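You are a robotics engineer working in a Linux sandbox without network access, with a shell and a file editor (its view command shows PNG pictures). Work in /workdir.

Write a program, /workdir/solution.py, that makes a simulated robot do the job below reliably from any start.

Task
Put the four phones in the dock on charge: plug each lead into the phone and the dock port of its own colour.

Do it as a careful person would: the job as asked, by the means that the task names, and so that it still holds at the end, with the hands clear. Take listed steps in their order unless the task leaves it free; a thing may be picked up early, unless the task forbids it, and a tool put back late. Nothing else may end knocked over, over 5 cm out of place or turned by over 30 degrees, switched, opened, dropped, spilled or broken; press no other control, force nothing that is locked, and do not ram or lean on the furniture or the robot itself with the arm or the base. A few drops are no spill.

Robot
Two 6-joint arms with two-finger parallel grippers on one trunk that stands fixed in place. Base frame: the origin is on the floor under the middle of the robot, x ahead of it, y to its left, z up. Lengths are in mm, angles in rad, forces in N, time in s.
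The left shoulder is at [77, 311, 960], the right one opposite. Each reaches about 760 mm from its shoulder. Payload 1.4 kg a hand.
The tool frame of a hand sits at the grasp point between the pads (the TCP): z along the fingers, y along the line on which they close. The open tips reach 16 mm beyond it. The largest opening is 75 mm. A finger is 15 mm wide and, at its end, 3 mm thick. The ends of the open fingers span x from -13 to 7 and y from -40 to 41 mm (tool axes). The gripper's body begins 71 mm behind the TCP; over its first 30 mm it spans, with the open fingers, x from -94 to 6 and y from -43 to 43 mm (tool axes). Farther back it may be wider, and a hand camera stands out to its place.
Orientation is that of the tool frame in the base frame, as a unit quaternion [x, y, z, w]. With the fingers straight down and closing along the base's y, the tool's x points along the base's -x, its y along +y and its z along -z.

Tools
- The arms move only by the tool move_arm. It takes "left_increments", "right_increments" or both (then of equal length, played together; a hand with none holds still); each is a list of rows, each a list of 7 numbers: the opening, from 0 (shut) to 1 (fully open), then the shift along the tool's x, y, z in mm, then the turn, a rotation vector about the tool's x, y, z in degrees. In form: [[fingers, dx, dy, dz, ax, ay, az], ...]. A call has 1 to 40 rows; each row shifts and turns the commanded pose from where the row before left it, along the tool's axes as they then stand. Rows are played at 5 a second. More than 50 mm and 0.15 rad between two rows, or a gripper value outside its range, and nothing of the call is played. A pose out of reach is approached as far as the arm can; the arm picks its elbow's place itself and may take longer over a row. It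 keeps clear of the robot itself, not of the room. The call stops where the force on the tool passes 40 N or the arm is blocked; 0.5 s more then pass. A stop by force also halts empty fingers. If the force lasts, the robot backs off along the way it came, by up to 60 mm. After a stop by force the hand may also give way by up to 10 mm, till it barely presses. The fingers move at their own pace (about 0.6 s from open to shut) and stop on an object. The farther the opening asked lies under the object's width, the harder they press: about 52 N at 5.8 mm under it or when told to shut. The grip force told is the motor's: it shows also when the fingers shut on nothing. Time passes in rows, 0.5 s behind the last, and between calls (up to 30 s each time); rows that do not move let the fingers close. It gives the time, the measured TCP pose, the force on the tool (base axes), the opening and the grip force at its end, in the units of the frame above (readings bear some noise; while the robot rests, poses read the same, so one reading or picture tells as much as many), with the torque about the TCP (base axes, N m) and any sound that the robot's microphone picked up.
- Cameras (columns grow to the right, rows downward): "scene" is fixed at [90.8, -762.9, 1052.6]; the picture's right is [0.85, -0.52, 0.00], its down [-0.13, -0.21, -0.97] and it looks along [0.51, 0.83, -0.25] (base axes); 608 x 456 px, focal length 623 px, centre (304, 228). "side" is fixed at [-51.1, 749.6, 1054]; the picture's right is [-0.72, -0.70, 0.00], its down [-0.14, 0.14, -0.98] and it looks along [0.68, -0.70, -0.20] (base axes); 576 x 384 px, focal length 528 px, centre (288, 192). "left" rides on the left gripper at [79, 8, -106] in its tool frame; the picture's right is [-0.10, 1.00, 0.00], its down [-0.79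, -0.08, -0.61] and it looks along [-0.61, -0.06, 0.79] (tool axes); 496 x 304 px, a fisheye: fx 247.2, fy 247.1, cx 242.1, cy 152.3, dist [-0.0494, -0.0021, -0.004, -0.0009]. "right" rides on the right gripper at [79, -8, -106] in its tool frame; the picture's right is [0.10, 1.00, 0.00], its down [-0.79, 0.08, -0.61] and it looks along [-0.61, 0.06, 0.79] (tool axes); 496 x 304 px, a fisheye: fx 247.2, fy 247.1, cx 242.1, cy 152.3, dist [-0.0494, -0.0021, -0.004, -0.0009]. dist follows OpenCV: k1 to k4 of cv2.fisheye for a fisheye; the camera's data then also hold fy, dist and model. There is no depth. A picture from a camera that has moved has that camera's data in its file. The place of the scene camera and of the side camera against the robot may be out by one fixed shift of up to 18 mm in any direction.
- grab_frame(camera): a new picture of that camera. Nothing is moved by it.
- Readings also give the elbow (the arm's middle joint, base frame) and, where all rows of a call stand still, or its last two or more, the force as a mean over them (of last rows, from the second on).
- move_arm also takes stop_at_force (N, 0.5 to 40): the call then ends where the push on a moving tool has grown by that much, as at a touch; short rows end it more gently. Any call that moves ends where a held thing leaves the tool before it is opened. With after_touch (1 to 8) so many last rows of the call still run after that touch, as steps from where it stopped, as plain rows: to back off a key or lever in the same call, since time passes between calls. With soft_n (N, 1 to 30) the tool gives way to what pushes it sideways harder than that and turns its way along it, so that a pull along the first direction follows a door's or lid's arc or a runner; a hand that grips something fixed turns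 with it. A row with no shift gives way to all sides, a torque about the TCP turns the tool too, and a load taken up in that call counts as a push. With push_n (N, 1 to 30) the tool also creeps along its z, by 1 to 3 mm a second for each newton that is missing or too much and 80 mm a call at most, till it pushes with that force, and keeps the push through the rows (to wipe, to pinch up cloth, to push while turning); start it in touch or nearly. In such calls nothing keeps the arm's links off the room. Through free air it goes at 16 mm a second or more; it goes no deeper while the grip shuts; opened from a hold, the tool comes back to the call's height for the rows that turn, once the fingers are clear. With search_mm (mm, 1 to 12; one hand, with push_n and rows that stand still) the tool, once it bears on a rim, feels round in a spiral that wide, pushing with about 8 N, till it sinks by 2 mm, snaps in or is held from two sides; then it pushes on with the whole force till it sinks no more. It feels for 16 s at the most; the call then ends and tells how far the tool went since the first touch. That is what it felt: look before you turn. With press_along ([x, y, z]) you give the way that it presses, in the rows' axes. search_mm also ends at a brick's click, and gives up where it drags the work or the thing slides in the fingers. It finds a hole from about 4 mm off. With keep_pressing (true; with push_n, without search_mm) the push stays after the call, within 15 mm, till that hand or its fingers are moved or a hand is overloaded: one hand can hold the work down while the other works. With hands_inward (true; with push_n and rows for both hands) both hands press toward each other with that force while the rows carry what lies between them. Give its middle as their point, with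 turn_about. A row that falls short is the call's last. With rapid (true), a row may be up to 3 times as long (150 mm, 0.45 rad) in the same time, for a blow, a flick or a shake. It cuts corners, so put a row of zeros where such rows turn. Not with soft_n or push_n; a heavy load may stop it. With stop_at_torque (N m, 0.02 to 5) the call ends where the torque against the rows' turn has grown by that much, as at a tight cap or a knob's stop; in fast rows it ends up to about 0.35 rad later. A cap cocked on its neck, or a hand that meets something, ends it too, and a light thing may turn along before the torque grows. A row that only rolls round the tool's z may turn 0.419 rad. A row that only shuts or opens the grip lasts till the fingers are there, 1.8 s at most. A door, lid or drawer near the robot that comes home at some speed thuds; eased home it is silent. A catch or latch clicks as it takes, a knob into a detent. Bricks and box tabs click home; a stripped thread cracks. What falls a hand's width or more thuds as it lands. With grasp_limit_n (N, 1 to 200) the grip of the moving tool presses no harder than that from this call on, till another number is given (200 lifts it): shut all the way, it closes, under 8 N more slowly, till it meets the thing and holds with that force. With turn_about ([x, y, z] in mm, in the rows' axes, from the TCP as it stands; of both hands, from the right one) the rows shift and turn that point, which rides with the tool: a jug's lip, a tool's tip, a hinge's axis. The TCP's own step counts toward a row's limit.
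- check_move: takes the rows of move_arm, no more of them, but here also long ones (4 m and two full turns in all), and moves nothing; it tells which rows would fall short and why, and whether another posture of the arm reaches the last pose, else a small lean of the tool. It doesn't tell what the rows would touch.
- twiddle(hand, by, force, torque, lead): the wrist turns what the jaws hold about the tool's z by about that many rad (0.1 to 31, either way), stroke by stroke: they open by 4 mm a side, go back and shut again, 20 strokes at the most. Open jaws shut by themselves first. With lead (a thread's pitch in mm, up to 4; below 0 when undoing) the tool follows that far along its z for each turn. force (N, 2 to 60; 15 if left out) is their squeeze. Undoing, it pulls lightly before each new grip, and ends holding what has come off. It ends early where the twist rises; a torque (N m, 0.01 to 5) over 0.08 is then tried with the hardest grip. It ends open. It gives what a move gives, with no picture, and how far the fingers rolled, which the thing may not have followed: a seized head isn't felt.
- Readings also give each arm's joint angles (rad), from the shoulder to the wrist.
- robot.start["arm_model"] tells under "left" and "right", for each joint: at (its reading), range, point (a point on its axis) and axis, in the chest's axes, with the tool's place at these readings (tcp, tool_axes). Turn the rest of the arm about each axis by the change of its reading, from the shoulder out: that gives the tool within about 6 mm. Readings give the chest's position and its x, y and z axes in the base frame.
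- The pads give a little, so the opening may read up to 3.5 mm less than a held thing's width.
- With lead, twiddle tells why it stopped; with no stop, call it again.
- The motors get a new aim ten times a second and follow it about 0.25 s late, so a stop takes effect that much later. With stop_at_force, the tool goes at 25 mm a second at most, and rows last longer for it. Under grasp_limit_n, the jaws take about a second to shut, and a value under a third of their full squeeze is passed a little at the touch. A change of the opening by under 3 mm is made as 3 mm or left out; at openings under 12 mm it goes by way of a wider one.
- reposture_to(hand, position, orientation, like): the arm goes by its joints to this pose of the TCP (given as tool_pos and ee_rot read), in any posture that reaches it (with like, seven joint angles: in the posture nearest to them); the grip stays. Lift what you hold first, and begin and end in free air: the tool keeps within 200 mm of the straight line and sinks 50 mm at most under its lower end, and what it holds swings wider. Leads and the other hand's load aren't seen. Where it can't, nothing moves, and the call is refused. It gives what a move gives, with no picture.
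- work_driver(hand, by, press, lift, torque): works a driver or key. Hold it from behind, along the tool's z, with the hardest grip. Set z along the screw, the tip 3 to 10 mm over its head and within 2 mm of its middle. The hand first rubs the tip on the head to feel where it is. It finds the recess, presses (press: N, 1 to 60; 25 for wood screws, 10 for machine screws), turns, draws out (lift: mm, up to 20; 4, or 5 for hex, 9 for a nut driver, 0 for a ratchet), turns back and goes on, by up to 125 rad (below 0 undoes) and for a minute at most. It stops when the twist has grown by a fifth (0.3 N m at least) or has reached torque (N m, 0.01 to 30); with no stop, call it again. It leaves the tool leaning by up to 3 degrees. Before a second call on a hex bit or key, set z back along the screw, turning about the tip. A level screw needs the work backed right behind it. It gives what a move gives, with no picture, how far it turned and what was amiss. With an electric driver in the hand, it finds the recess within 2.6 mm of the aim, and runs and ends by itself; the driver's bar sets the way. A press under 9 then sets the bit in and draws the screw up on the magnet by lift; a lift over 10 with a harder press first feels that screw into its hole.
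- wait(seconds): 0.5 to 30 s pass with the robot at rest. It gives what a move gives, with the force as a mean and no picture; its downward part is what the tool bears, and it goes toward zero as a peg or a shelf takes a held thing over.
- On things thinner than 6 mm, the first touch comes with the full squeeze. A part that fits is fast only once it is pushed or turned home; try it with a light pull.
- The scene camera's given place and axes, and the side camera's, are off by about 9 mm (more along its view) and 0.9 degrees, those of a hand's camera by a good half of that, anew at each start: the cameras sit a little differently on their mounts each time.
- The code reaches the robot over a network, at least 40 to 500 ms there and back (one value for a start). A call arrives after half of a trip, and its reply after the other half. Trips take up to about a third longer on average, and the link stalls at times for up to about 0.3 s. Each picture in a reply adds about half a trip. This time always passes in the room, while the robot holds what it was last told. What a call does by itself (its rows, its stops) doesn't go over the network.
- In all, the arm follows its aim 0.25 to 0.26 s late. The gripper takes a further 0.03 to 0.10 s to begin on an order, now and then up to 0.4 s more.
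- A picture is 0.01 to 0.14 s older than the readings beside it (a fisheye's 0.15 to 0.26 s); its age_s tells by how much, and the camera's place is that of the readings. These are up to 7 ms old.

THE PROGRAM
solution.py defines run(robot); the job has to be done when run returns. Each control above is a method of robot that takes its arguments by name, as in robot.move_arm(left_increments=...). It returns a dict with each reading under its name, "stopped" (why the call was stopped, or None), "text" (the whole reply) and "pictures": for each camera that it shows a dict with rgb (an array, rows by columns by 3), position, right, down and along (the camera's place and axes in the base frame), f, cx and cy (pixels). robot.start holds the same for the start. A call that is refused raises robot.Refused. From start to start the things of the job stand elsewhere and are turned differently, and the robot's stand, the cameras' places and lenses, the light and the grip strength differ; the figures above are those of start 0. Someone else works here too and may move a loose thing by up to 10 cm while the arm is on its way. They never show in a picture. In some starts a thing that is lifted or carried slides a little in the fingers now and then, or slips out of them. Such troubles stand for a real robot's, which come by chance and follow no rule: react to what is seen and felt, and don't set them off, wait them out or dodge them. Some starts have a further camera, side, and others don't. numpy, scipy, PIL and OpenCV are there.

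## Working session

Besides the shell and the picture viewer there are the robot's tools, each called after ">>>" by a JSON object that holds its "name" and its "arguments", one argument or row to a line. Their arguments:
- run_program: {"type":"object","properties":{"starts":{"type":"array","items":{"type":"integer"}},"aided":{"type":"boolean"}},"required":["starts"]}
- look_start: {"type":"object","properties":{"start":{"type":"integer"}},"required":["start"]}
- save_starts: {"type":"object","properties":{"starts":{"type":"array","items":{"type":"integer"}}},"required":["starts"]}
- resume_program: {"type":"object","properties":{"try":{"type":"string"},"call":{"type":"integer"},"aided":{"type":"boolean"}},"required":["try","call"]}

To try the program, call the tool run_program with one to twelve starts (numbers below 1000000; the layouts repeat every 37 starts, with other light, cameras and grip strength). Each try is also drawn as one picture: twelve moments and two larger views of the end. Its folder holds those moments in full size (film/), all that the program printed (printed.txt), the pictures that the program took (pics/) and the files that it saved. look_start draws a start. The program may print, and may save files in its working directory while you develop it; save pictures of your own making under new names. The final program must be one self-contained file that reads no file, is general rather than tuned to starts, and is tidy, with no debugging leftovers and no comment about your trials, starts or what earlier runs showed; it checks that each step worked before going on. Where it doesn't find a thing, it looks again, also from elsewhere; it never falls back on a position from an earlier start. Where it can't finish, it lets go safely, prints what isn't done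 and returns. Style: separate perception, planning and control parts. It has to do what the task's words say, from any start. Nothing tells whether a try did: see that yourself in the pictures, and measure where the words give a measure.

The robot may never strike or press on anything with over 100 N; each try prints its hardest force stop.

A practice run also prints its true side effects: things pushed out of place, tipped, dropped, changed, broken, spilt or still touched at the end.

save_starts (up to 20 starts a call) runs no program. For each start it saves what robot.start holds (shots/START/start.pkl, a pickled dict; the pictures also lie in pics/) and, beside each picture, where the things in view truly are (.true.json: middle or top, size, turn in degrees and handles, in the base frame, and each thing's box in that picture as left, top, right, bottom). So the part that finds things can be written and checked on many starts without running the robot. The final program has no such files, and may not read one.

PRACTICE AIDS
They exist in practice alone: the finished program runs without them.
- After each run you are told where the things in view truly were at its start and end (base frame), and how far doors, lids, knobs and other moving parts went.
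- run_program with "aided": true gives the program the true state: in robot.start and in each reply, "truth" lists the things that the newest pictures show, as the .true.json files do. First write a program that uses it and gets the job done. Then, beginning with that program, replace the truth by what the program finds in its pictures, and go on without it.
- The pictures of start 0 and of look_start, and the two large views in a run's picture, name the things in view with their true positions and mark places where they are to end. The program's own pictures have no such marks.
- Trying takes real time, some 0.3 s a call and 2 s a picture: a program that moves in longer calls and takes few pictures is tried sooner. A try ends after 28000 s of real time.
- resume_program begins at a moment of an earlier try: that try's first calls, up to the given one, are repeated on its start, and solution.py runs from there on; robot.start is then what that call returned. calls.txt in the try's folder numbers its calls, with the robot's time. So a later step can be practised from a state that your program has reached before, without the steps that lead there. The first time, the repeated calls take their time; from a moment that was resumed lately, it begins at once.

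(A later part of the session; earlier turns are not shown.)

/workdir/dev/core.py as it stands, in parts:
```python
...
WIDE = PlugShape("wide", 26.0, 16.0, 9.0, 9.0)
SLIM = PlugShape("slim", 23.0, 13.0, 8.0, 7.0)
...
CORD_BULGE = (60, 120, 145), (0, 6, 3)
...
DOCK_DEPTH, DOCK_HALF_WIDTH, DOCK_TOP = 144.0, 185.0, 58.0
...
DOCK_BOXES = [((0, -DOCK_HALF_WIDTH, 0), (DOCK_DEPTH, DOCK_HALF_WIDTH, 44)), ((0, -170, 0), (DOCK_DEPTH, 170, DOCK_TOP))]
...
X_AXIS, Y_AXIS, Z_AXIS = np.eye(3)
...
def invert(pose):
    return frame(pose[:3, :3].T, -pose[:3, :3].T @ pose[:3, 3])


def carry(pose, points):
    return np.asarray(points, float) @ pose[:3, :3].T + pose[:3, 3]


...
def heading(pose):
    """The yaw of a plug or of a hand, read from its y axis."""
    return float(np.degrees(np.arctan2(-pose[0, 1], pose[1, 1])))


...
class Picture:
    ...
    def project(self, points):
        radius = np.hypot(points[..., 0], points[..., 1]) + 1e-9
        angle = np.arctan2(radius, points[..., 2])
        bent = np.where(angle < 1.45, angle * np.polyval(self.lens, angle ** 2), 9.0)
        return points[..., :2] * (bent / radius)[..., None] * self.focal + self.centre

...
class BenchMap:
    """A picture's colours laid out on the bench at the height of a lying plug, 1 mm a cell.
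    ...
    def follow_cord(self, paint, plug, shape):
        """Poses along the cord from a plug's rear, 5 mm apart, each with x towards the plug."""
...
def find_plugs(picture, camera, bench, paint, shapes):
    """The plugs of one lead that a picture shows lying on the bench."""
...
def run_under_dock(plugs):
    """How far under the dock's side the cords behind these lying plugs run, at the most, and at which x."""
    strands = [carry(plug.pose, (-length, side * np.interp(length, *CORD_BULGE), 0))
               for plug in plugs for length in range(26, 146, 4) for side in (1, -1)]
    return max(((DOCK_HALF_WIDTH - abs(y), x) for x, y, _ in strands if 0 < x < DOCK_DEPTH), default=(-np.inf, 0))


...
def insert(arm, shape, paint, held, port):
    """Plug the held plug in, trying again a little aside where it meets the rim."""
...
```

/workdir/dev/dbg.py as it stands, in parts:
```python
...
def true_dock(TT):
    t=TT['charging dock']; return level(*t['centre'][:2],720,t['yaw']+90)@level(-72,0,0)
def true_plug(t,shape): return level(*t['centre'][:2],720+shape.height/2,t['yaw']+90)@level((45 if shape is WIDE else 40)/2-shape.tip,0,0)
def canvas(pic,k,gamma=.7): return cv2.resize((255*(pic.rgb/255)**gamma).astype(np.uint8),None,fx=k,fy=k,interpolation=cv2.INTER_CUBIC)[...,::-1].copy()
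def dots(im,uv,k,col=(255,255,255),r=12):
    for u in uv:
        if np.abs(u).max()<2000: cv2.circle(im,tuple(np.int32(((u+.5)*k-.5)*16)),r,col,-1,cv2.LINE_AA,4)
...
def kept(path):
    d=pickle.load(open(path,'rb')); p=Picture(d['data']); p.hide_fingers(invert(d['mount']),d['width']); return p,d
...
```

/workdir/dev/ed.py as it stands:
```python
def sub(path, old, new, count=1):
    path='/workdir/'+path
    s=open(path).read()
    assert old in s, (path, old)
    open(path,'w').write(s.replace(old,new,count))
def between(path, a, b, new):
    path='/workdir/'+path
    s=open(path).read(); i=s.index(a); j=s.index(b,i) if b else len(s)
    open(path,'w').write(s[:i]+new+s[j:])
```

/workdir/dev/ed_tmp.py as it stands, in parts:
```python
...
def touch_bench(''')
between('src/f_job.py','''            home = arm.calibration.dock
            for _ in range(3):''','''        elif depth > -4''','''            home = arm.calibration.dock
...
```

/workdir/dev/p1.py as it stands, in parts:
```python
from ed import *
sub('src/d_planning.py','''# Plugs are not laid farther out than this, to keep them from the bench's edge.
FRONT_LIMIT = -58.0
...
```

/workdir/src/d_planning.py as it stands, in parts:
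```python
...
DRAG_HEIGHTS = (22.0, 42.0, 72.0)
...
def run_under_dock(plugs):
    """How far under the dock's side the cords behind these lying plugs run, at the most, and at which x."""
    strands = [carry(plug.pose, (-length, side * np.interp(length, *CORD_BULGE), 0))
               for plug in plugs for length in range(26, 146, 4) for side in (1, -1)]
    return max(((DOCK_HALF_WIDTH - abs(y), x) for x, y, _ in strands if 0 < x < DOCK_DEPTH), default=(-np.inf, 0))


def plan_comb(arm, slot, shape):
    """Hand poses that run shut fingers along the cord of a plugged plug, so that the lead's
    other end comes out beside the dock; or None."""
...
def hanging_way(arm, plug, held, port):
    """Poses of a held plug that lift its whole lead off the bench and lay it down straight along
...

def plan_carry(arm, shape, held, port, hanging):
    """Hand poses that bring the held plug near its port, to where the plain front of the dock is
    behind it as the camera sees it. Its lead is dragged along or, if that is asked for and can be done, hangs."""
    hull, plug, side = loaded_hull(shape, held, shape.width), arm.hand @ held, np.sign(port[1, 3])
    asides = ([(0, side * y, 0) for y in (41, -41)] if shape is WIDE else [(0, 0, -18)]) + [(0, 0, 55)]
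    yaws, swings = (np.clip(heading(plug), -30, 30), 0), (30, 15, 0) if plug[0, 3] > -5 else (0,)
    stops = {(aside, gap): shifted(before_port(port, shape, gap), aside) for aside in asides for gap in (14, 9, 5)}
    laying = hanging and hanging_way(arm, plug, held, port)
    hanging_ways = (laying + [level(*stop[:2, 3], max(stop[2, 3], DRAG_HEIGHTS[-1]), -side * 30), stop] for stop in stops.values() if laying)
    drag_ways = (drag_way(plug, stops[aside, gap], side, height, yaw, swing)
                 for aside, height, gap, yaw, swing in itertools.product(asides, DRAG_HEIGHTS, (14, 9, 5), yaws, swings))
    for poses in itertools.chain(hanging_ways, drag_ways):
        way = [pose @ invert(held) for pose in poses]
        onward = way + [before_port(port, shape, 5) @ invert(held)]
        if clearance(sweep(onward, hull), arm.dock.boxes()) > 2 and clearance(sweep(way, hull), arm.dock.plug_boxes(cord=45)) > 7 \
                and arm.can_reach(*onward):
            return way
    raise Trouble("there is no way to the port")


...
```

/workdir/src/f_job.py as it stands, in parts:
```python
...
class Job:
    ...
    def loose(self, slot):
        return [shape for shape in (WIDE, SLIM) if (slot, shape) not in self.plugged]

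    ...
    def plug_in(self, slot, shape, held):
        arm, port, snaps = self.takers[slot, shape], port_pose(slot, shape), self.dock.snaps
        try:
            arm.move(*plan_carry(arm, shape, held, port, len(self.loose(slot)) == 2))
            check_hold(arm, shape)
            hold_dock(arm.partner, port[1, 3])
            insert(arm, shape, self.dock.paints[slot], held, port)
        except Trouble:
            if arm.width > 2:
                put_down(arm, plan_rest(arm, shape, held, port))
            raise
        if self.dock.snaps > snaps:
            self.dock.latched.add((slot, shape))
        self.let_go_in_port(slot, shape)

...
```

```bash
cd /workdir; cat dev/sum.sh dev/lay.sh dev/build.sh dev/res.sh; cat dev/stub_main.py; cat dev/harness.py; ls; ls runs 2>/dev/null | tail -20
```

```text
#!/bin/bash
# sum.sh PREFIX: one line a run
for d in /workdir/runs/$1*; do f=$d/out.txt; [ -f $f ] || continue
echo "$(basename $d) $(grep FINISHED $f | cut -c1-60) picks $(grep -c '^[0-9]* picked' $f) shifts $(grep -c 'put down' $f) pushF $(grep -c 'pushed False' $f) $(grep -c Traceback $f | sed 's/^0$//')"
grep "TROUBLE" $f | sed 's/TROUBLE in //' | cut -c1-90 | head -${N:-8} | sed 's/^/      /'; done
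#!/bin/bash
for d in /workdir/runs/$1*; do echo == $(basename $d); grep -E "carry|seated|TROUBLE|under dock|pushed dock|lifted|plan (shift|pull|hook|lift|comb)|FINI|Trace" $d/out.txt | grep -v "None$" | sed -E "s/array\(//g; s/\)//g; s/\. +/ /g; s/\.,/,/g; s/\.\]/]/g; s/ +/ /g; s/\[ /[/g; s/'//g" | awk '/carry/{n=gsub(/\[ ?-?[0-9]/,"&"); c=$1" carry "n" "$3$4$5; next} /seated/{k=$3$4; if(k in s) next; s[k]=1; if($4 in t){print c, $3,$4,$5; next}; t[$4]=1; sub(/\([0-9., ]*\{/,""); print c, $0; next} {print}' | cut -c1-130; done
#!/bin/bash
cd /workdir; cat src/[a-z]_*.py > dev/core.py
#!/bin/bash
# res.sh RUN CALL "python statement on job": write a solution.py that goes on from a frozen job
cat > /workdir/solution.py <<X
import sys; sys.path.insert(0,'/workdir/dev')
from harness import *
def run(robot):
    robot=Spy(robot); instrument()
    job=thaw('/workdir/runs/$1/job%03d.pkl'%$2,robot)['job']
    try:
        $3
    except Exception: P(traceback.format_exc())
    P('time',time.time()-robot.t0)
X
import sys; sys.path.insert(0,'/workdir/dev')
from harness import *
def run(robot):
    robot=Spy(robot); instrument()
    try: core.run(robot)
    except Exception: P(traceback.format_exc())
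    P('time',time.time()-robot.t0)
"""dev only: wraps the robot and the program's steps to log them"""
import sys,pickle,time,traceback,functools
sys.path.insert(0,'/workdir/dev')
import core
from core import *
np.set_printoptions(precision=1,suppress=True,linewidth=220)
OUT=[None]; SPY=[None]; KEEP=[True]
def P(*a):
    if OUT[0] is None: OUT[0]=open('out.txt','w')
    print(*a,file=OUT[0],flush=True)
class Spy:
    def __init__(s,robot):
        s.robot=robot; s.start=robot.start; s.Refused=robot.Refused; s.n=0; s.T={}; s.last=robot.start; s.upd(robot.start); s.t0=time.time(); s.pics=0; SPY[0]=s
    def upd(s,r):
        for t in r.get('truth',[]): s.T[t['name']]=t
    def __getattr__(s,name):
        f=getattr(s.robot,name)
        def g(**k):
            r=f(**k); s.n+=1; s.upd(r)
            if 'left_tool_pos' in r: s.last=r
            if r.get('stopped') or 'out of reach' in r['text'] and name=='move_arm': P('   !!',s.n,r.get('stopped'),[l for l in r['text'].split('\n') if 'reach' in l])
            if name=='check_move' and 'fall short' in r['text']: P('      check',s.n,r['text'][:160].replace('\n',' '))
            if True:
                for l in r['text'].split('\n'):
                    if 'sound' in l or 'heard' in l: P('      ',s.n,l[:120])
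            return r
        return g
    def show(s,name):
        t=s.T.get(name); d=s.T.get('charging dock')
        if not t or not d: return None
        D=level(*d['centre'][:2],720,d['yaw']+90)@level(-72,0,0)
        return carry(invert(D),t['centre']).round(0),round((t.get('yaw',0)-d['yaw']+180)%360-180),t.get('tilt')
def dump(name,obj):
    pickle.dump(obj,open(name+'.pkl','wb'))
def keep(arm,picture,tag,**more):
    dump('%03d_%s'%(arm.robot.n,tag),dict(data=picture.data,hand=arm.hand,mount=arm.mount,width=arm.width,read=arm.read,angles=arm.angles,truth=dict(arm.robot.T),dock=arm.calibration.dock,paints=arm.dock.paints,occupied=[(s,h.name) for s,h in arm.dock.occupied],load=arm.load,doubt=arm.calibration.doubt(arm.angles),**more))
_init=Picture.__init__
def init(self,data): _init(self,data); self.data=data
Picture.__init__=init
def pose6(T): return np.r_[T[:3,3],Rotation.from_matrix(T[:3,:3]).as_euler('ZYX',degrees=True)]
def hand6(H): return np.r_[H[:3,3],Rotation.from_matrix(H[:3,:3]@np.diag([-1,1,-1])).as_euler('ZYX',degrees=True)]
def freeze(name,job,**more):
    arms=[job.left,job.right]; r=arms[0].robot
    for a in arms: a.robot=None
    tried,job.tried=job.tried,[]
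    dump(name,dict(job=job,n=r.n,**more))
    job.tried=tried
    for a in arms: a.robot=r
    P('frozen',name,'at call',r.n)
def thaw(path,spy):
    d=pickle.load(open(path,'rb')); j=d['job']
    for a in (j.left,j.right): a.robot=spy; a.adrift=getattr(a,'adrift',False); a.posture=spy.start[a.side+'_joint angles']
    j.plugged,j.dock.occupied,j.dock.latched=({(s,WIDE if sh==WIDE else SLIM) for s,sh in S} for S in (j.plugged,j.dock.occupied,j.dock.latched))
    if not hasattr(j,'takers'): j.takers={(s,h):j.own_arm(s) for s in range(4) for h in (WIDE,SLIM)}
    j.takers={(s,WIDE if h==WIDE else SLIM):a for (s,h),a in j.takers.items()}
    j.tried=[]; j.combs=0; j.dock.popped=False
    spy.n=d['n']; return d
def wrap(owner,name,after=None,before=None):
    if not hasattr(owner,name): return
    f=getattr(owner,name)
    @functools.wraps(f)
    def g(*a,**k):
        if before: before(*a,**k)
        try: r=f(*a,**k)
        except Trouble as e:
            if not getattr(e,'told',0): P(SPY[0].n,'TROUBLE in',name,e); e.told=1
            raise
        if after: after(r,*a,**k)
        return r
    setattr(owner,name,g)
N=lambda:SPY[0].n
def lead_truth(paint): return {sh.name:SPY[0].show(f'{sh.name} {COLOURS[paint]} plug') for sh in (WIDE,SLIM)}
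CTX={}
def instrument():
    look=Arm.look
    def look2(a,*x,**k):
        H=a.hand; p=look(a,*x,**k); CTX['jump']=untwist(invert(H)@a.hand)
        if KEEP[0]: keep(a,p,a.side,sighted=a.sighting is not None)
        CTX['sight']=a.sighting and (a.sighting.inliers,round(float(a.sighting.share),2))
        if np.abs(CTX['jump']).max()>4 or a.sighting is None: P('     look',N(),a.side,hand6(a.hand).round(0),CTX['jump'],CTX['sight'])
        return p
    Arm.look=look2
    fp=core.fit_plug
    def fp2(*a,**k):
        r=fp(*a,**k); CTX.setdefault('fits',[]).append(r); return r
    core.fit_plug=fp2
    def clear(*a,**k): CTX['fits']=[]
    def shares(): s=[round(float(f.share),2) for f,_ in CTX['fits']]; return s if len(s)<5 else (s[0],max(s))
    wrap(core,'locate_dock',lambda r,a:P(N(),'located',a.side,a.calibration.state[:10],untwist(invert(a.given_mount)@a.mount)[:3]))
    wrap(core,'find_plugs',lambda r,p,c,b,paint,sh:P('  ',N(),'plugs',COLOURS[paint],[(l.shape.name,pose6(l.pose)[:4].round(0),round(float(l.quality),2),round(l.distance)) for l in r]))
    def told(r,nm,pl,f):
        if r is None or r.way: P('  ',N(),'plan',nm,pl.shape.name,'fussy' if f else '',*([None] if r is None else [hand6(r.hand).round(0),r.opening,hand6(r.way[-1]).round(0)]))
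        else: P('  ',N(),'grip',hand6(r.hand).round(0),r.opening)
    wrap(core,'plan_grip',lambda r,a,pl,o,f:told(r,'grip',pl,f))
    wrap(core,'plan_shift',lambda r,a,t,pl,o,f:told(r,'shift',pl,f))
    wrap(core,'plan_draw',lambda r,a,t,pl,o,f,k:told(r,k,pl,f))
    wrap(core,'plan_comb',lambda r,a,s,h:P('  ',N(),'plan comb',r and [hand6(w).round(0) for w in r]))
    wrap(core,'rake',lambda r,a,w:P(N(),'raked',hand6(a.hand),a.force))
    def tk(r,j):
        t=''.join(a.side[0] for a in j.takers.values())
        if t!=CTX.get('tk'): P(N(),'takers',t)
        CTX['tk']=t
    wrap(Job,'share_out_ports',tk)
    wrap(BenchMap,'lies_over',lambda r,b,pl,p:r and P('  ',N(),'lies over',COLOURS[pl.paint],pl.shape.name))
    wrap(core,'plan_lift',lambda r,a,pl:told(r,'lift',pl,False))
    wrap(core,'run_under_dock',lambda r,p:P(N(),'under dock',np.array(r)))
    wrap(core,'lift_dock',lambda r,a,d:P(N(),'lifted dock',round(d),*([SPY[0].T['charging dock']['centre']] if SPY[0].T else [])))
    wrap(Job,'take_lead_off',None,lambda j,*a:freeze('job%03d'%N(),j))
    wrap(core,'plan_room',lambda r,*a:P(N(),'room',r))
    wrap(core,'push_dock',lambda r,a,*d:P(N(),'pushed dock',*([SPY[0].T['charging dock']['centre']] if SPY[0].T else [])))
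    wrap(core,'touch_bench',lambda r,a,h:P('  ',N(),'touch',hand6(a.hand),'aim',hand6(h)[:2],a.force))
    wrap(core,'pick_up',lambda r,a,g:P(N(),'picked',g.plug.shape.name,'w',a.width,untwist(invert(flat(g.plug.pose,g.plug.shape.height/2))@g.hand@r)[[0,2,4]],shares()),clear)
    def tipinfo(a,shape,held,aim): return pose6(invert(aim)@a.hand@held@level(shape.tip,0,0))
    def tr(a,shape,aim):
        slot=int(np.argmin([abs(port_pose(k,shape)[1,3]-aim[1,3]) for k in range(4)]))
        return [SPY[0].show(f'{shape.name} {COLOURS[a.dock.paints[slot]]} plug')] if SPY[0].T else []
    wrap(core,'find_held_plug',lambda r,p,m,shape,paint,held:P('  ',N(),'in hand',None if r is None else untwist(invert(held)@r)[[0,2,4]],*([SPY[0].show(f'{shape.name} {COLOURS[paint]} plug')] if SPY[0].T else [])))
    wrap(core,'plan_carry',lambda r,a,shape,held,*x:P('  ',N(),'carry',[pose6(h@held)[:3].round(0) for h in r]))
    wrap(core,'hold_dock',lambda r,a,y:P(N(),'hold',hand6(a.hand),a.force))
    wrap(core,'line_up',lambda r,a,shape,held,aim:P('  ',N(),'lined up',tipinfo(a,shape,held,aim),CTX['sight'],a.force,*tr(a,shape,aim)))
    def prepush(a,shape,held,aim,pu): CTX['push']=(shape,held,aim)
    def pushed(r,a,shape,held,aim,pu): CTX['push']=None; P('  ',N(),'pushed',r,a.force,*tr(a,shape,aim))
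    wrap(core,'push_in',pushed,prepush)
    def looked(r,a,*x,**k):
        if CTX.get('push'):
            shape,held,aim=CTX['push']; P('      ',N(),'tip',tipinfo(a,shape,held,aim),'F',a.force,*tr(a,shape,aim))
    wrap(Arm,'look',looked)
    for n in ('insert','examine_plug','grasp_in_port','check_hold','sight_dock','close_on'): wrap(core,n)
    wrap(core,'put_down',lambda r,a,way:P(N(),'put down',hand6(way[-1])))
    wrap(core,'pinch_cord',lambda r,a,g:P(N(),'pinched',a.width))
    def settled(r,a,*x,**k):
        if CTX.get('push'):
            shape,held,aim=CTX['push']; P('      ',N(),'tip~',tipinfo(a,shape,held,aim)[:3],'F',a.force)
    wrap(Arm,'settle',settled)
    wrap(core,'find_seated_plug',lambda r,p,c,shape,paint,port:P(N(),'seated',shape.name,COLOURS[paint],r and round(r,1),shares(),*([lead_truth(paint)] if SPY[0].T else [])),clear)
    wrap(Job,'approach_lead'); wrap(Job,'recover',None,lambda j:(P('-- recover'),CTX.update(push=None)))
    wrap(Job,'connect',None,lambda j,slot,*a,**k:j.loose(slot) and (P('== connect',slot,'t',round(time.time()-SPY[0].t0)),freeze('job%03d'%N(),j)))
    wrap(Job,'advance',None,lambda j,*a,**k:freeze('job%03d'%N(),j))
    wrap(Job,'finish',lambda r,j:P('FINISHED',len(j.plugged),'calls',N(),'clock',SPY[0].last['clock']))
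bak
dev
pics
runs
shots
solution.py
src
start0
v
065_start74
065_start75
065_start76
065_start77
065_start78
065_start79
065_start80
065_start81
065_start82
065_start83
065_start84
065_start85
066_start74
066_start75
066_start76
066_start78
067_start66
067_start75
067_start76
067_start78
```

```bash
cd /workdir/dev; cat z3.py; python3 z3.py 2>&1 | tail -45; grep -h "under dock" ../runs/06[67]*/out.txt
```

```text
"""depth of each inner cord under the dock, by truth and template"""
from dbg import *
import re
L=np.arange(26,153,2.); B=np.interp(L,(60,120,140,152),(0,6,4,-10))
for k in range(37):
    T={}
    for f in glob.glob(f'../shots/{k}/pics/*.true.json'):
        for t in json.load(open(f))['things']: T[t['name']]=t
    for run in sorted(glob.glob('../runs/0[3-6]*_start*')):
        if int(run.split('start')[1])%37==k and (len([n for n in T if 'plug' in n and 'lamp' not in n])<8 or 'charging dock' not in T):
            for f in sorted(glob.glob(run+'/0[0-4]*_*t.pkl'))[-1:]:
                for n,t in pickle.load(open(f,'rb'))['truth'].items(): T.setdefault(n,t)
    if 'charging dock' not in T: print(k,'no dock'); continue
    D=true_dock(T); out=[]
    for c in COLOURS:
        s=1 if c in('yellow','purple') else -1
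        best=(-99,0); old=-99
        for sh,o in ((WIDE,1),(SLIM,-1)):
            t=T.get(f'{sh.name} {c} plug')
            if not t: continue
            P=invert(D)@true_plug(t,sh)
            pts=carry(P,np.c_[-L,o*B,0*L]); p0=carry(P,np.c_[-L,0*B,0*L])
            dep=np.minimum(185-np.abs(pts[:,1]),np.minimum(pts[:,0],144-pts[:,0]))
            i=dep.argmax(); best=max(best,(round(dep[i],1),round(pts[i,0]),round(185-abs(pts[i,1]))))
            old=max([old]+[185-abs(y) for x,y,_ in p0 if 0<x<144])
        if best[0]>-10: out.append(f'{c} {tuple(map(float,best))} old {old:.0f}')
    print(k,out) if out else None
1 ['green (4.0, 5.0, 4.0) old -0']
7 ['green (-7.3, 146.0, -7.0) old -11']
14 ['green (7.8, 86.0, 8.0) old 7']
15 ['green (23.7, 98.0, 24.0) old 22']
16 ['purple (-1.8, 2.0, -2.0) old -6']
21 ['green (2.6, 140.0, 3.0) old -1']
22 ['purple (11.6, 32.0, 12.0) old 14']
24 ['green (-2.6, 140.0, -3.0) old -7']
54 under dock [-inf   0.]
62 under dock [-inf   0.]
48 under dock [-43.8 126.9]
56 under dock [-7.8  0.4]
72 under dock [-63.2 143.5]
80 under dock [-63.2   0.2]
48 under dock [-40.2   4. ]
56 under dock [-39.5 114.9]
48 under dock [-23.9  54.3]
56 under dock [-39.1  88.5]
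48 under dock [-44.1 126.8]
56 under dock [-4.2  2.4]
72 under dock [-63.3 143.7]
80 under dock [-62.9   0.3]
48 under dock [-41.    1.3]
56 under dock [-39.3 115.1]
```

```bash
cd /workdir/dev; sed -n 1,40p ../runs/067_start75/out.txt | cut -c1-200; ls ../runs/067_start75 | head -30; cat dbg.py | head -60
```

```text
     look 11 left [-40.  95. 138.   0.  -7.   1.] [ 9.8 -3.6  9.1 -1.6 -1.7 -0.7] (304, 0.93)
20 located left [477.2  76.3 713.2   3.    0.3   0.3   0.6  -2.1   1.8   0.6] [0.8 2.6 5. ]
     look 31 right [ -26. -104.  126.    1.   -7.    1.] [ 1.1 -5.8 23.6 -1.3 -2.3 -1.4] (301, 0.88)
     look 34 right [-25. -30. 127.   0. -18.   1.] [ 5.9 -0.4 -0.7 -0.7 -0.2 -0.1] (321, 0.91)
40 located right [479.8  73.6 705.5   2.6   0.3   1.3   0.6  -3.4   0.5   3.3] [ 4.2  1.1 -6.4]
frozen job042 at call 42
   45 plugs yellow [('slim', array([ 49., 344.,   3., -18.]), 0.74, 282), ('wide', array([ 64., 382.,   4., -22.]), 0.82, 296)]
   48 plugs purple [('wide', array([165., 261.,   4., -17.]), 0.91, 333), ('slim', array([151., 221.,   4., -19.]), 0.88, 331)]
48 under dock [-44.1 126.8]
frozen job050 at call 50
   53 plugs orange [('wide', array([  42., -368.,    4.,  -40.]), 0.77, 293), ('slim', array([  15., -401.,    4.,  -42.]), 0.82, 297)]
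   56 plugs green [('wide', array([ 110., -238.,    4.,  -21.]), 0.72, 312), ('slim', array([  92., -275.,    3.,  -21.]), 0.75, 299)]
56 under dock [-4.2  2.4]
66 room 0
== connect 1 t 43
frozen job066 at call 66
66 takers llllrrrr
frozen job066 at call 66
   69 plugs purple [('wide', array([164., 261.,   4., -18.]), 0.93, 333), ('slim', array([151., 220.,   4., -20.]), 0.81, 332)]
   70 grip [133. 227.   0. -20. -30.   0.] 27.0
     look 72 left [132. 230.  27. -20. -29.   0.] [0. 0. 0. 0. 0. 0.] None
   72 plugs purple [('slim', array([152., 220.,   4., -19.]), 0.67, 169), ('wide', array([165., 261.,   3., -18.]), 0.79, 171)]
   77 touch [130.7 226.8   0.6 -19.8 -29.9   0.3] aim [131.3 227.3] [-2.9  1.7  6.1]
     look 78 left [131. 227.   1. -20. -30.   0.] [0. 0. 0. 0. 0. 0.] None
79 picked slim w 11.7 [ 1.4 -1.  -0.1] (0.91, 0.91)
   80 carry [array([150., 220., 130.]), array([-14., 221., 316.]), array([-14., 221., 292.]), array([-23., 162., 258.]), array([-32.,  97., 205.]), array([-39.,  48., 130.]), array([-21.,  41.,  72.])
91 hold [  65.9 -165.1   46.5   20.9  -21.    -0.3] [-0.2 -1.2 26.7]
   92 in hand [-0.2 -0.4  0. ] (array([-35.,  42.,  32.]), -2, 90)
   99 lined up [-2.1  0.1 -0.1  0.3  0.  -0. ] (267, 0.96) [ 2.5 -0.7 -0.7] (array([-23.,  42.,  51.]), -1, 90)
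       101 tip~ [-1.   0.4 -0.4] F [-3.9  2.1  0. ]
       103 tip~ [ 0.1  0.  -0.2] F [-0.7 -1.5  2.3]
       105 tip~ [ 0.6  0.3 -0.8] F [-7.1 -0.3  5.8]
       107 tip [ 1.8 -0.4  0.3  0.1 -0.2 -0.1] F [-9.4 -0.9  2.7] (array([-19.,  42.,  51.]), -1, 90)
       109 tip [ 3.  -0.3  0.3  0.2 -0.2 -0.1] F [-12.5   0.    0.9] (array([-17.,  42.,  51.]), -1, 90)
       111 tip [ 3.9 -0.   0.5  0.2  0.3 -0.1] F [-15.2  -0.5  -0.3] (array([-17.,  42.,  52.]), -1, 89)
       112 heard: snap
   113 pushed True [-3.9  3.   4.6] (array([-13.,  42.,  51.]), -1, 90)
125 seated slim purple -0.2 (1.0, 1.0) {'wide': (array([-27., 220.,   4.]), 50, 90), 'slim': (array([-13.,  43.,  51.]), -1, 90)}
frozen job125 at call 125
   128 plugs purple [('wide', array([-20., 230.,   4.,  51.]), 0.96, 287)]
011_left.pkl
014_left.pkl
017_left.pkl
020_left.pkl
031_right.pkl
034_right.pkl
037_right.pkl
040_right.pkl
045_left.pkl
048_left.pkl
053_right.pkl
056_right.pkl
069_left.pkl
072_left.pkl
078_left.pkl
087_right.pkl
092_left.pkl
095_left.pkl
099_left.pkl
107_left.pkl
109_left.pkl
111_left.pkl
125_left.pkl
128_left.pkl
131_left.pkl
141_left.pkl
147_right.pkl
151_left.pkl
154_left.pkl
156_left.pkl
import sys,pickle,json,glob,time
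sys.path.insert(0,'/workdir/dev')
from core import *
np.set_printoptions(precision=2,suppress=True,linewidth=220)
def read_hand(r,h): return frame(Rotation.from_quat(r[h+'_ee_rot']).as_matrix(),r[h+'_tool_pos'])@frame(origin=TIP_CORNER)
def views(run):
    L=pickle.load(open(run+'/log.pkl','rb')); out=[]; TT={}
    for k,r in L:
        for t in r.get('truth',[]): TT.setdefault(t['name'],t)
        if k!='pic': last=r; continue
        for c,p in r['pictures'].items():
            if c in('left','right'): out.append((c,p,last))
    return L[0][1],TT,out
def true_dock(TT):
    t=TT['charging dock']; return level(*t['centre'][:2],720,t['yaw']+90)@level(-72,0,0)
def true_plug(t,shape): return level(*t['centre'][:2],720+shape.height/2,t['yaw']+90)@level((45 if shape is WIDE else 40)/2-shape.tip,0,0)
def canvas(pic,k,gamma=.7): return cv2.resize((255*(pic.rgb/255)**gamma).astype(np.uint8),None,fx=k,fy=k,interpolation=cv2.INTER_CUBIC)[...,::-1].copy()
def dots(im,uv,k,col=(255,255,255),r=12):
    for u in uv:
        if np.abs(u).max()<2000: cv2.circle(im,tuple(np.int32(((u+.5)*k-.5)*16)),r,col,-1,cv2.LINE_AA,4)
def grid(ims,cols):
    H=max(i.shape[0] for i in ims);W=max(i.shape[1] for i in ims)
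    ims=[cv2.copyMakeBorder(i,0,H-i.shape[0],0,W-i.shape[1],0) for i in ims]
    while len(ims)%cols: ims.append(ims[0]*0)
    return np.vstack([np.hstack(ims[i:i+cols]) for i in range(0,len(ims),cols)])
def load_pic(path):
    d=json.load(open(path[:-4]+'.json')); d['rgb']=cv2.imread(path)[...,::-1].copy(); return Picture(d)
def kept(path):
    d=pickle.load(open(path,'rb')); p=Picture(d['data']); p.hide_fingers(invert(d['mount']),d['width']); return p,d
def zoom(pic,centre,half,k,marks=(),gamma=.5):
    x0,y0=int(centre[0]-half[0]),int(centre[1]-half[1])
    im=cv2.warpAffine((255*(pic.rgb/255)**gamma).astype(np.uint8),np.array([[k,0,-k*x0+(k-1)/2],[0,k,-k*y0+(k-1)/2]],float),(2*half[0]*k,2*half[1]*k),flags=cv2.INTER_CUBIC)[...,::-1].copy()
    for uv,col in marks: dots(im,np.asarray(uv)-(x0,y0),k,col,20)
    return im
def plug_marks(pic,pose,shape,paint,masked=False):
    o=plug_outline(shape,paint,invert(pose)[:3,3]); f,a,g,s=find_edges(pic,pose,o,3,masked,True)
    return [(pic.project(carry(pose,o.points)),(255,255,255)),(f[g],(0,255,0))]
```

```bash
cd /workdir/dev; cat > z4.py <<'E'
from dbg import *
p,d=kept('../runs/067_start75/056_right.pkl')
T=d['truth']; D=true_dock(T)
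for sh in (WIDE,SLIM):
    t=T[f'{sh.name} green plug']; P=invert(D)@true_plug(t,sh); print(sh.name,P[:3,3],heading(P),t)
cam=d['hand']@d['mount']
print(d['hand'][:3,3],d['sighted'])
b=BenchMap(p,cam,DOCK_BOXES,cam[:3,3]+140*X_AXIS,260)
ps=find_plugs(p,cam,b,2,(WIDE,SLIM))
im=canvas(p,2)
for l in ps:
    c=b.follow_cord(2,l.pose,l.shape); pts=np.array([s[:3,3] for s in c]); pts[:,2]=2
    print(l.shape.name,pts[::3,:2].round().tolist())
    dots(im,p.project(carry(invert(cam),pts)),2,(255,255,255),16)
E=np.array([[x,-185,0] for x in range(0,145,8)]+[[0,y,0] for y in range(-185,0,8)])
dots(im,p.project(carry(invert(cam),E)),2,(0,0,255),16)
cv2.imwrite('../v/z4.png',im)
E
python3 z4.py
```

```text
wide [ 107.84 -239.7     4.5 ] -27.0 {'name': 'wide green plug', 'centre': [581.0, -158.0, 724.0], 'size': [16.0, 9.0, 45.0], 'yaw': -114.0, 'tilt': 90, 'foot_top_z': [720.0, 729.0]}
slim [  89.37 -277.58    4.  ] -27.0 {'name': 'slim green plug', 'centre': [565.0, -197.0, 724.0], 'size': [13.0, 8.0, 40.0], 'yaw': -114.0, 'tilt': 90, 'foot_top_z': [720.0, 728.0]}
[  33.45 -279.82  146.95] True
wide [[74.0, -223.0], [61.0, -216.0], [48.0, -208.0], [35.0, -200.0], [23.0, -192.0], [10.0, -184.0], [-4.0, -178.0], [-19.0, -176.0], [-34.0, -177.0], [-49.0, -178.0], [-64.0, -179.0], [-79.0, -180.0]]
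slim [[59.0, -261.0], [45.0, -255.0], [31.0, -249.0], [17.0, -244.0], [3.0, -239.0], [-10.0, -232.0], [-23.0, -225.0], [-36.0, -217.0], [-50.0, -210.0], [-63.0, -203.0], [-76.0, -196.0], [-89.0, -189.0]]
```

View /workdir/v/z4.png

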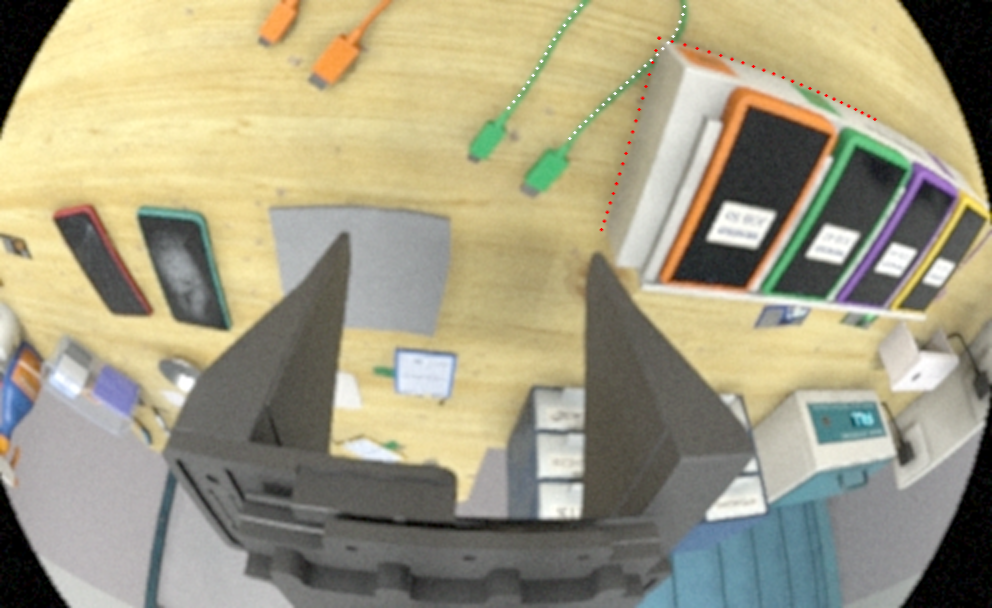

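```bash
cd /workdir/dev; cat > z5.py <<'E'
from dbg import *
import re,os
def traced(plugs):
    pts=[s[:3,3] for p in plugs for s in p.bench.follow_cord(p.paint,p.pose,p.shape)]
    return max(((DOCK_HALF_WIDTH - abs(y), x) for x, y, _ in pts if -3 < x < DOCK_DEPTH+3), default=(-99, 0))
res={}
for run in sorted(glob.glob('../runs/0[4-6]*_start*')):
    if not os.path.exists(run+'/out.txt'): continue
    k=int(run.split('start')[1].split('_')[0])%37
    for i,m in enumerate(re.finditer(r'^(\d+) under dock',open(run+'/out.txt').read(),re.M)):
        f=glob.glob(run+'/%03d_*t.pkl'%int(m[1]))
        if not f: continue
        side='left' if 'left' in f[0] else 'right'
        p,d=kept(f[0]); cam=d['hand']@d['mount']
        b=BenchMap(p,cam,DOCK_BOXES,cam[:3,3]+140*X_AXIS,260)
        ps=find_plugs(p,cam,b,1 if side=='left' else 2,(WIDE,SLIM))
        a,t=run_under_dock(ps),traced(ps)
        if max(a[0],t[0])>-16: res.setdefault((k,side),[]).append('%d: %.0f/%.0f@%.0f'%(len(ps),a[0],t[0],t[1]))
for k in sorted(res): print(k,res[k])
E
time python3 z5.py
```

```text
(1, 'right') ['2: -8/6@1', '2: -4/5@1']
(14, 'right') ['2: 6/-2@142', '2: 4/-1@143', '2: 4/4@147']
(15, 'right') ['2: 14/39@65', '2: 15/39@65', '2: 13/37@62', '2: 15/36@61']
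(21, 'right') ['2: -0/5@112']
(22, 'left') ['2: 8/35@27', '2: 7/25@-1']
(22, 'right') ['2: -8/-4@-3', '2: -9/-3@-3']
(36, 'left') ['2: -18/-12@65', '2: -17/-12@69']
real	1m19.651s
user	1m17.485s
sys	0m1.596s
```

```bash
cd /workdir; cp -r src bak/src_067; cat > /tmp/e.py <<'E'
import sys; sys.path.insert(0,'/workdir/dev')
from ed import *
sub('src/d_planning.py','''    """How far under the dock's side the cords behind these lying plugs run, at the most, and at which x."""
    strands = [carry(plug.pose, (-length, side * np.interp(length, *CORD_BULGE), 0))
               for plug in plugs for length in range(26, 146, 4) for side in (1, -1)]
''','''    """How far under the dock's side the cords behind these lying plugs run, at the most, and at which x.

    The cords are taken both as they show and as they usually lie, since the dock hides what it stands on.
    """
    strands = [site[:3, 3] for plug in plugs for site in plug.bench.follow_cord(plug.paint, plug.pose, plug.shape)]
    strands += [carry(plug.pose, (-length, side * np.interp(length, *CORD_BULGE), 0))
                for plug in plugs for length in range(26, 146, 4) for side in (1, -1)]
''')
sub('src/d_planning.py','''def plan_carry(arm, shape, held, port, hanging):
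    """Hand poses that bring the held plug near its port, to where the plain front of the dock is
    behind it as the camera sees it. Its lead is dragged along or, if that is asked for and can be done, hangs."""
''','''def plan_carry(arm, shape, held, port, tethered):
    """Hand poses that bring the held plug near its port, to where the plain front of the dock is
    behind it as the camera sees it.

    A lead that is still loose hangs from the hand, or else is dragged low. A tethered plug goes high over the other leads.
    """
''')
sub('src/d_planning.py','''    laying = hanging and hanging_way(arm, plug, held, port)
''','''    laying, heights = (None, DRAG_HEIGHTS[::-1]) if tethered else (hanging_way(arm, plug, held, port), DRAG_HEIGHTS)
''')
sub('src/d_planning.py','itertools.product(asides, DRAG_HEIGHTS, (14, 9, 5), yaws, swings)','itertools.product(asides, heights, (14, 9, 5), yaws, swings)')
sub('src/f_job.py','len(self.loose(slot)) == 2))','len(self.loose(slot)) == 1))')
E
python3 /tmp/e.py && bash dev/build.sh && python3 -c "import sys; sys.path.insert(0,'dev'); import core" && cp dev/stub_main.py solution.py
```

```text
(no output)
```

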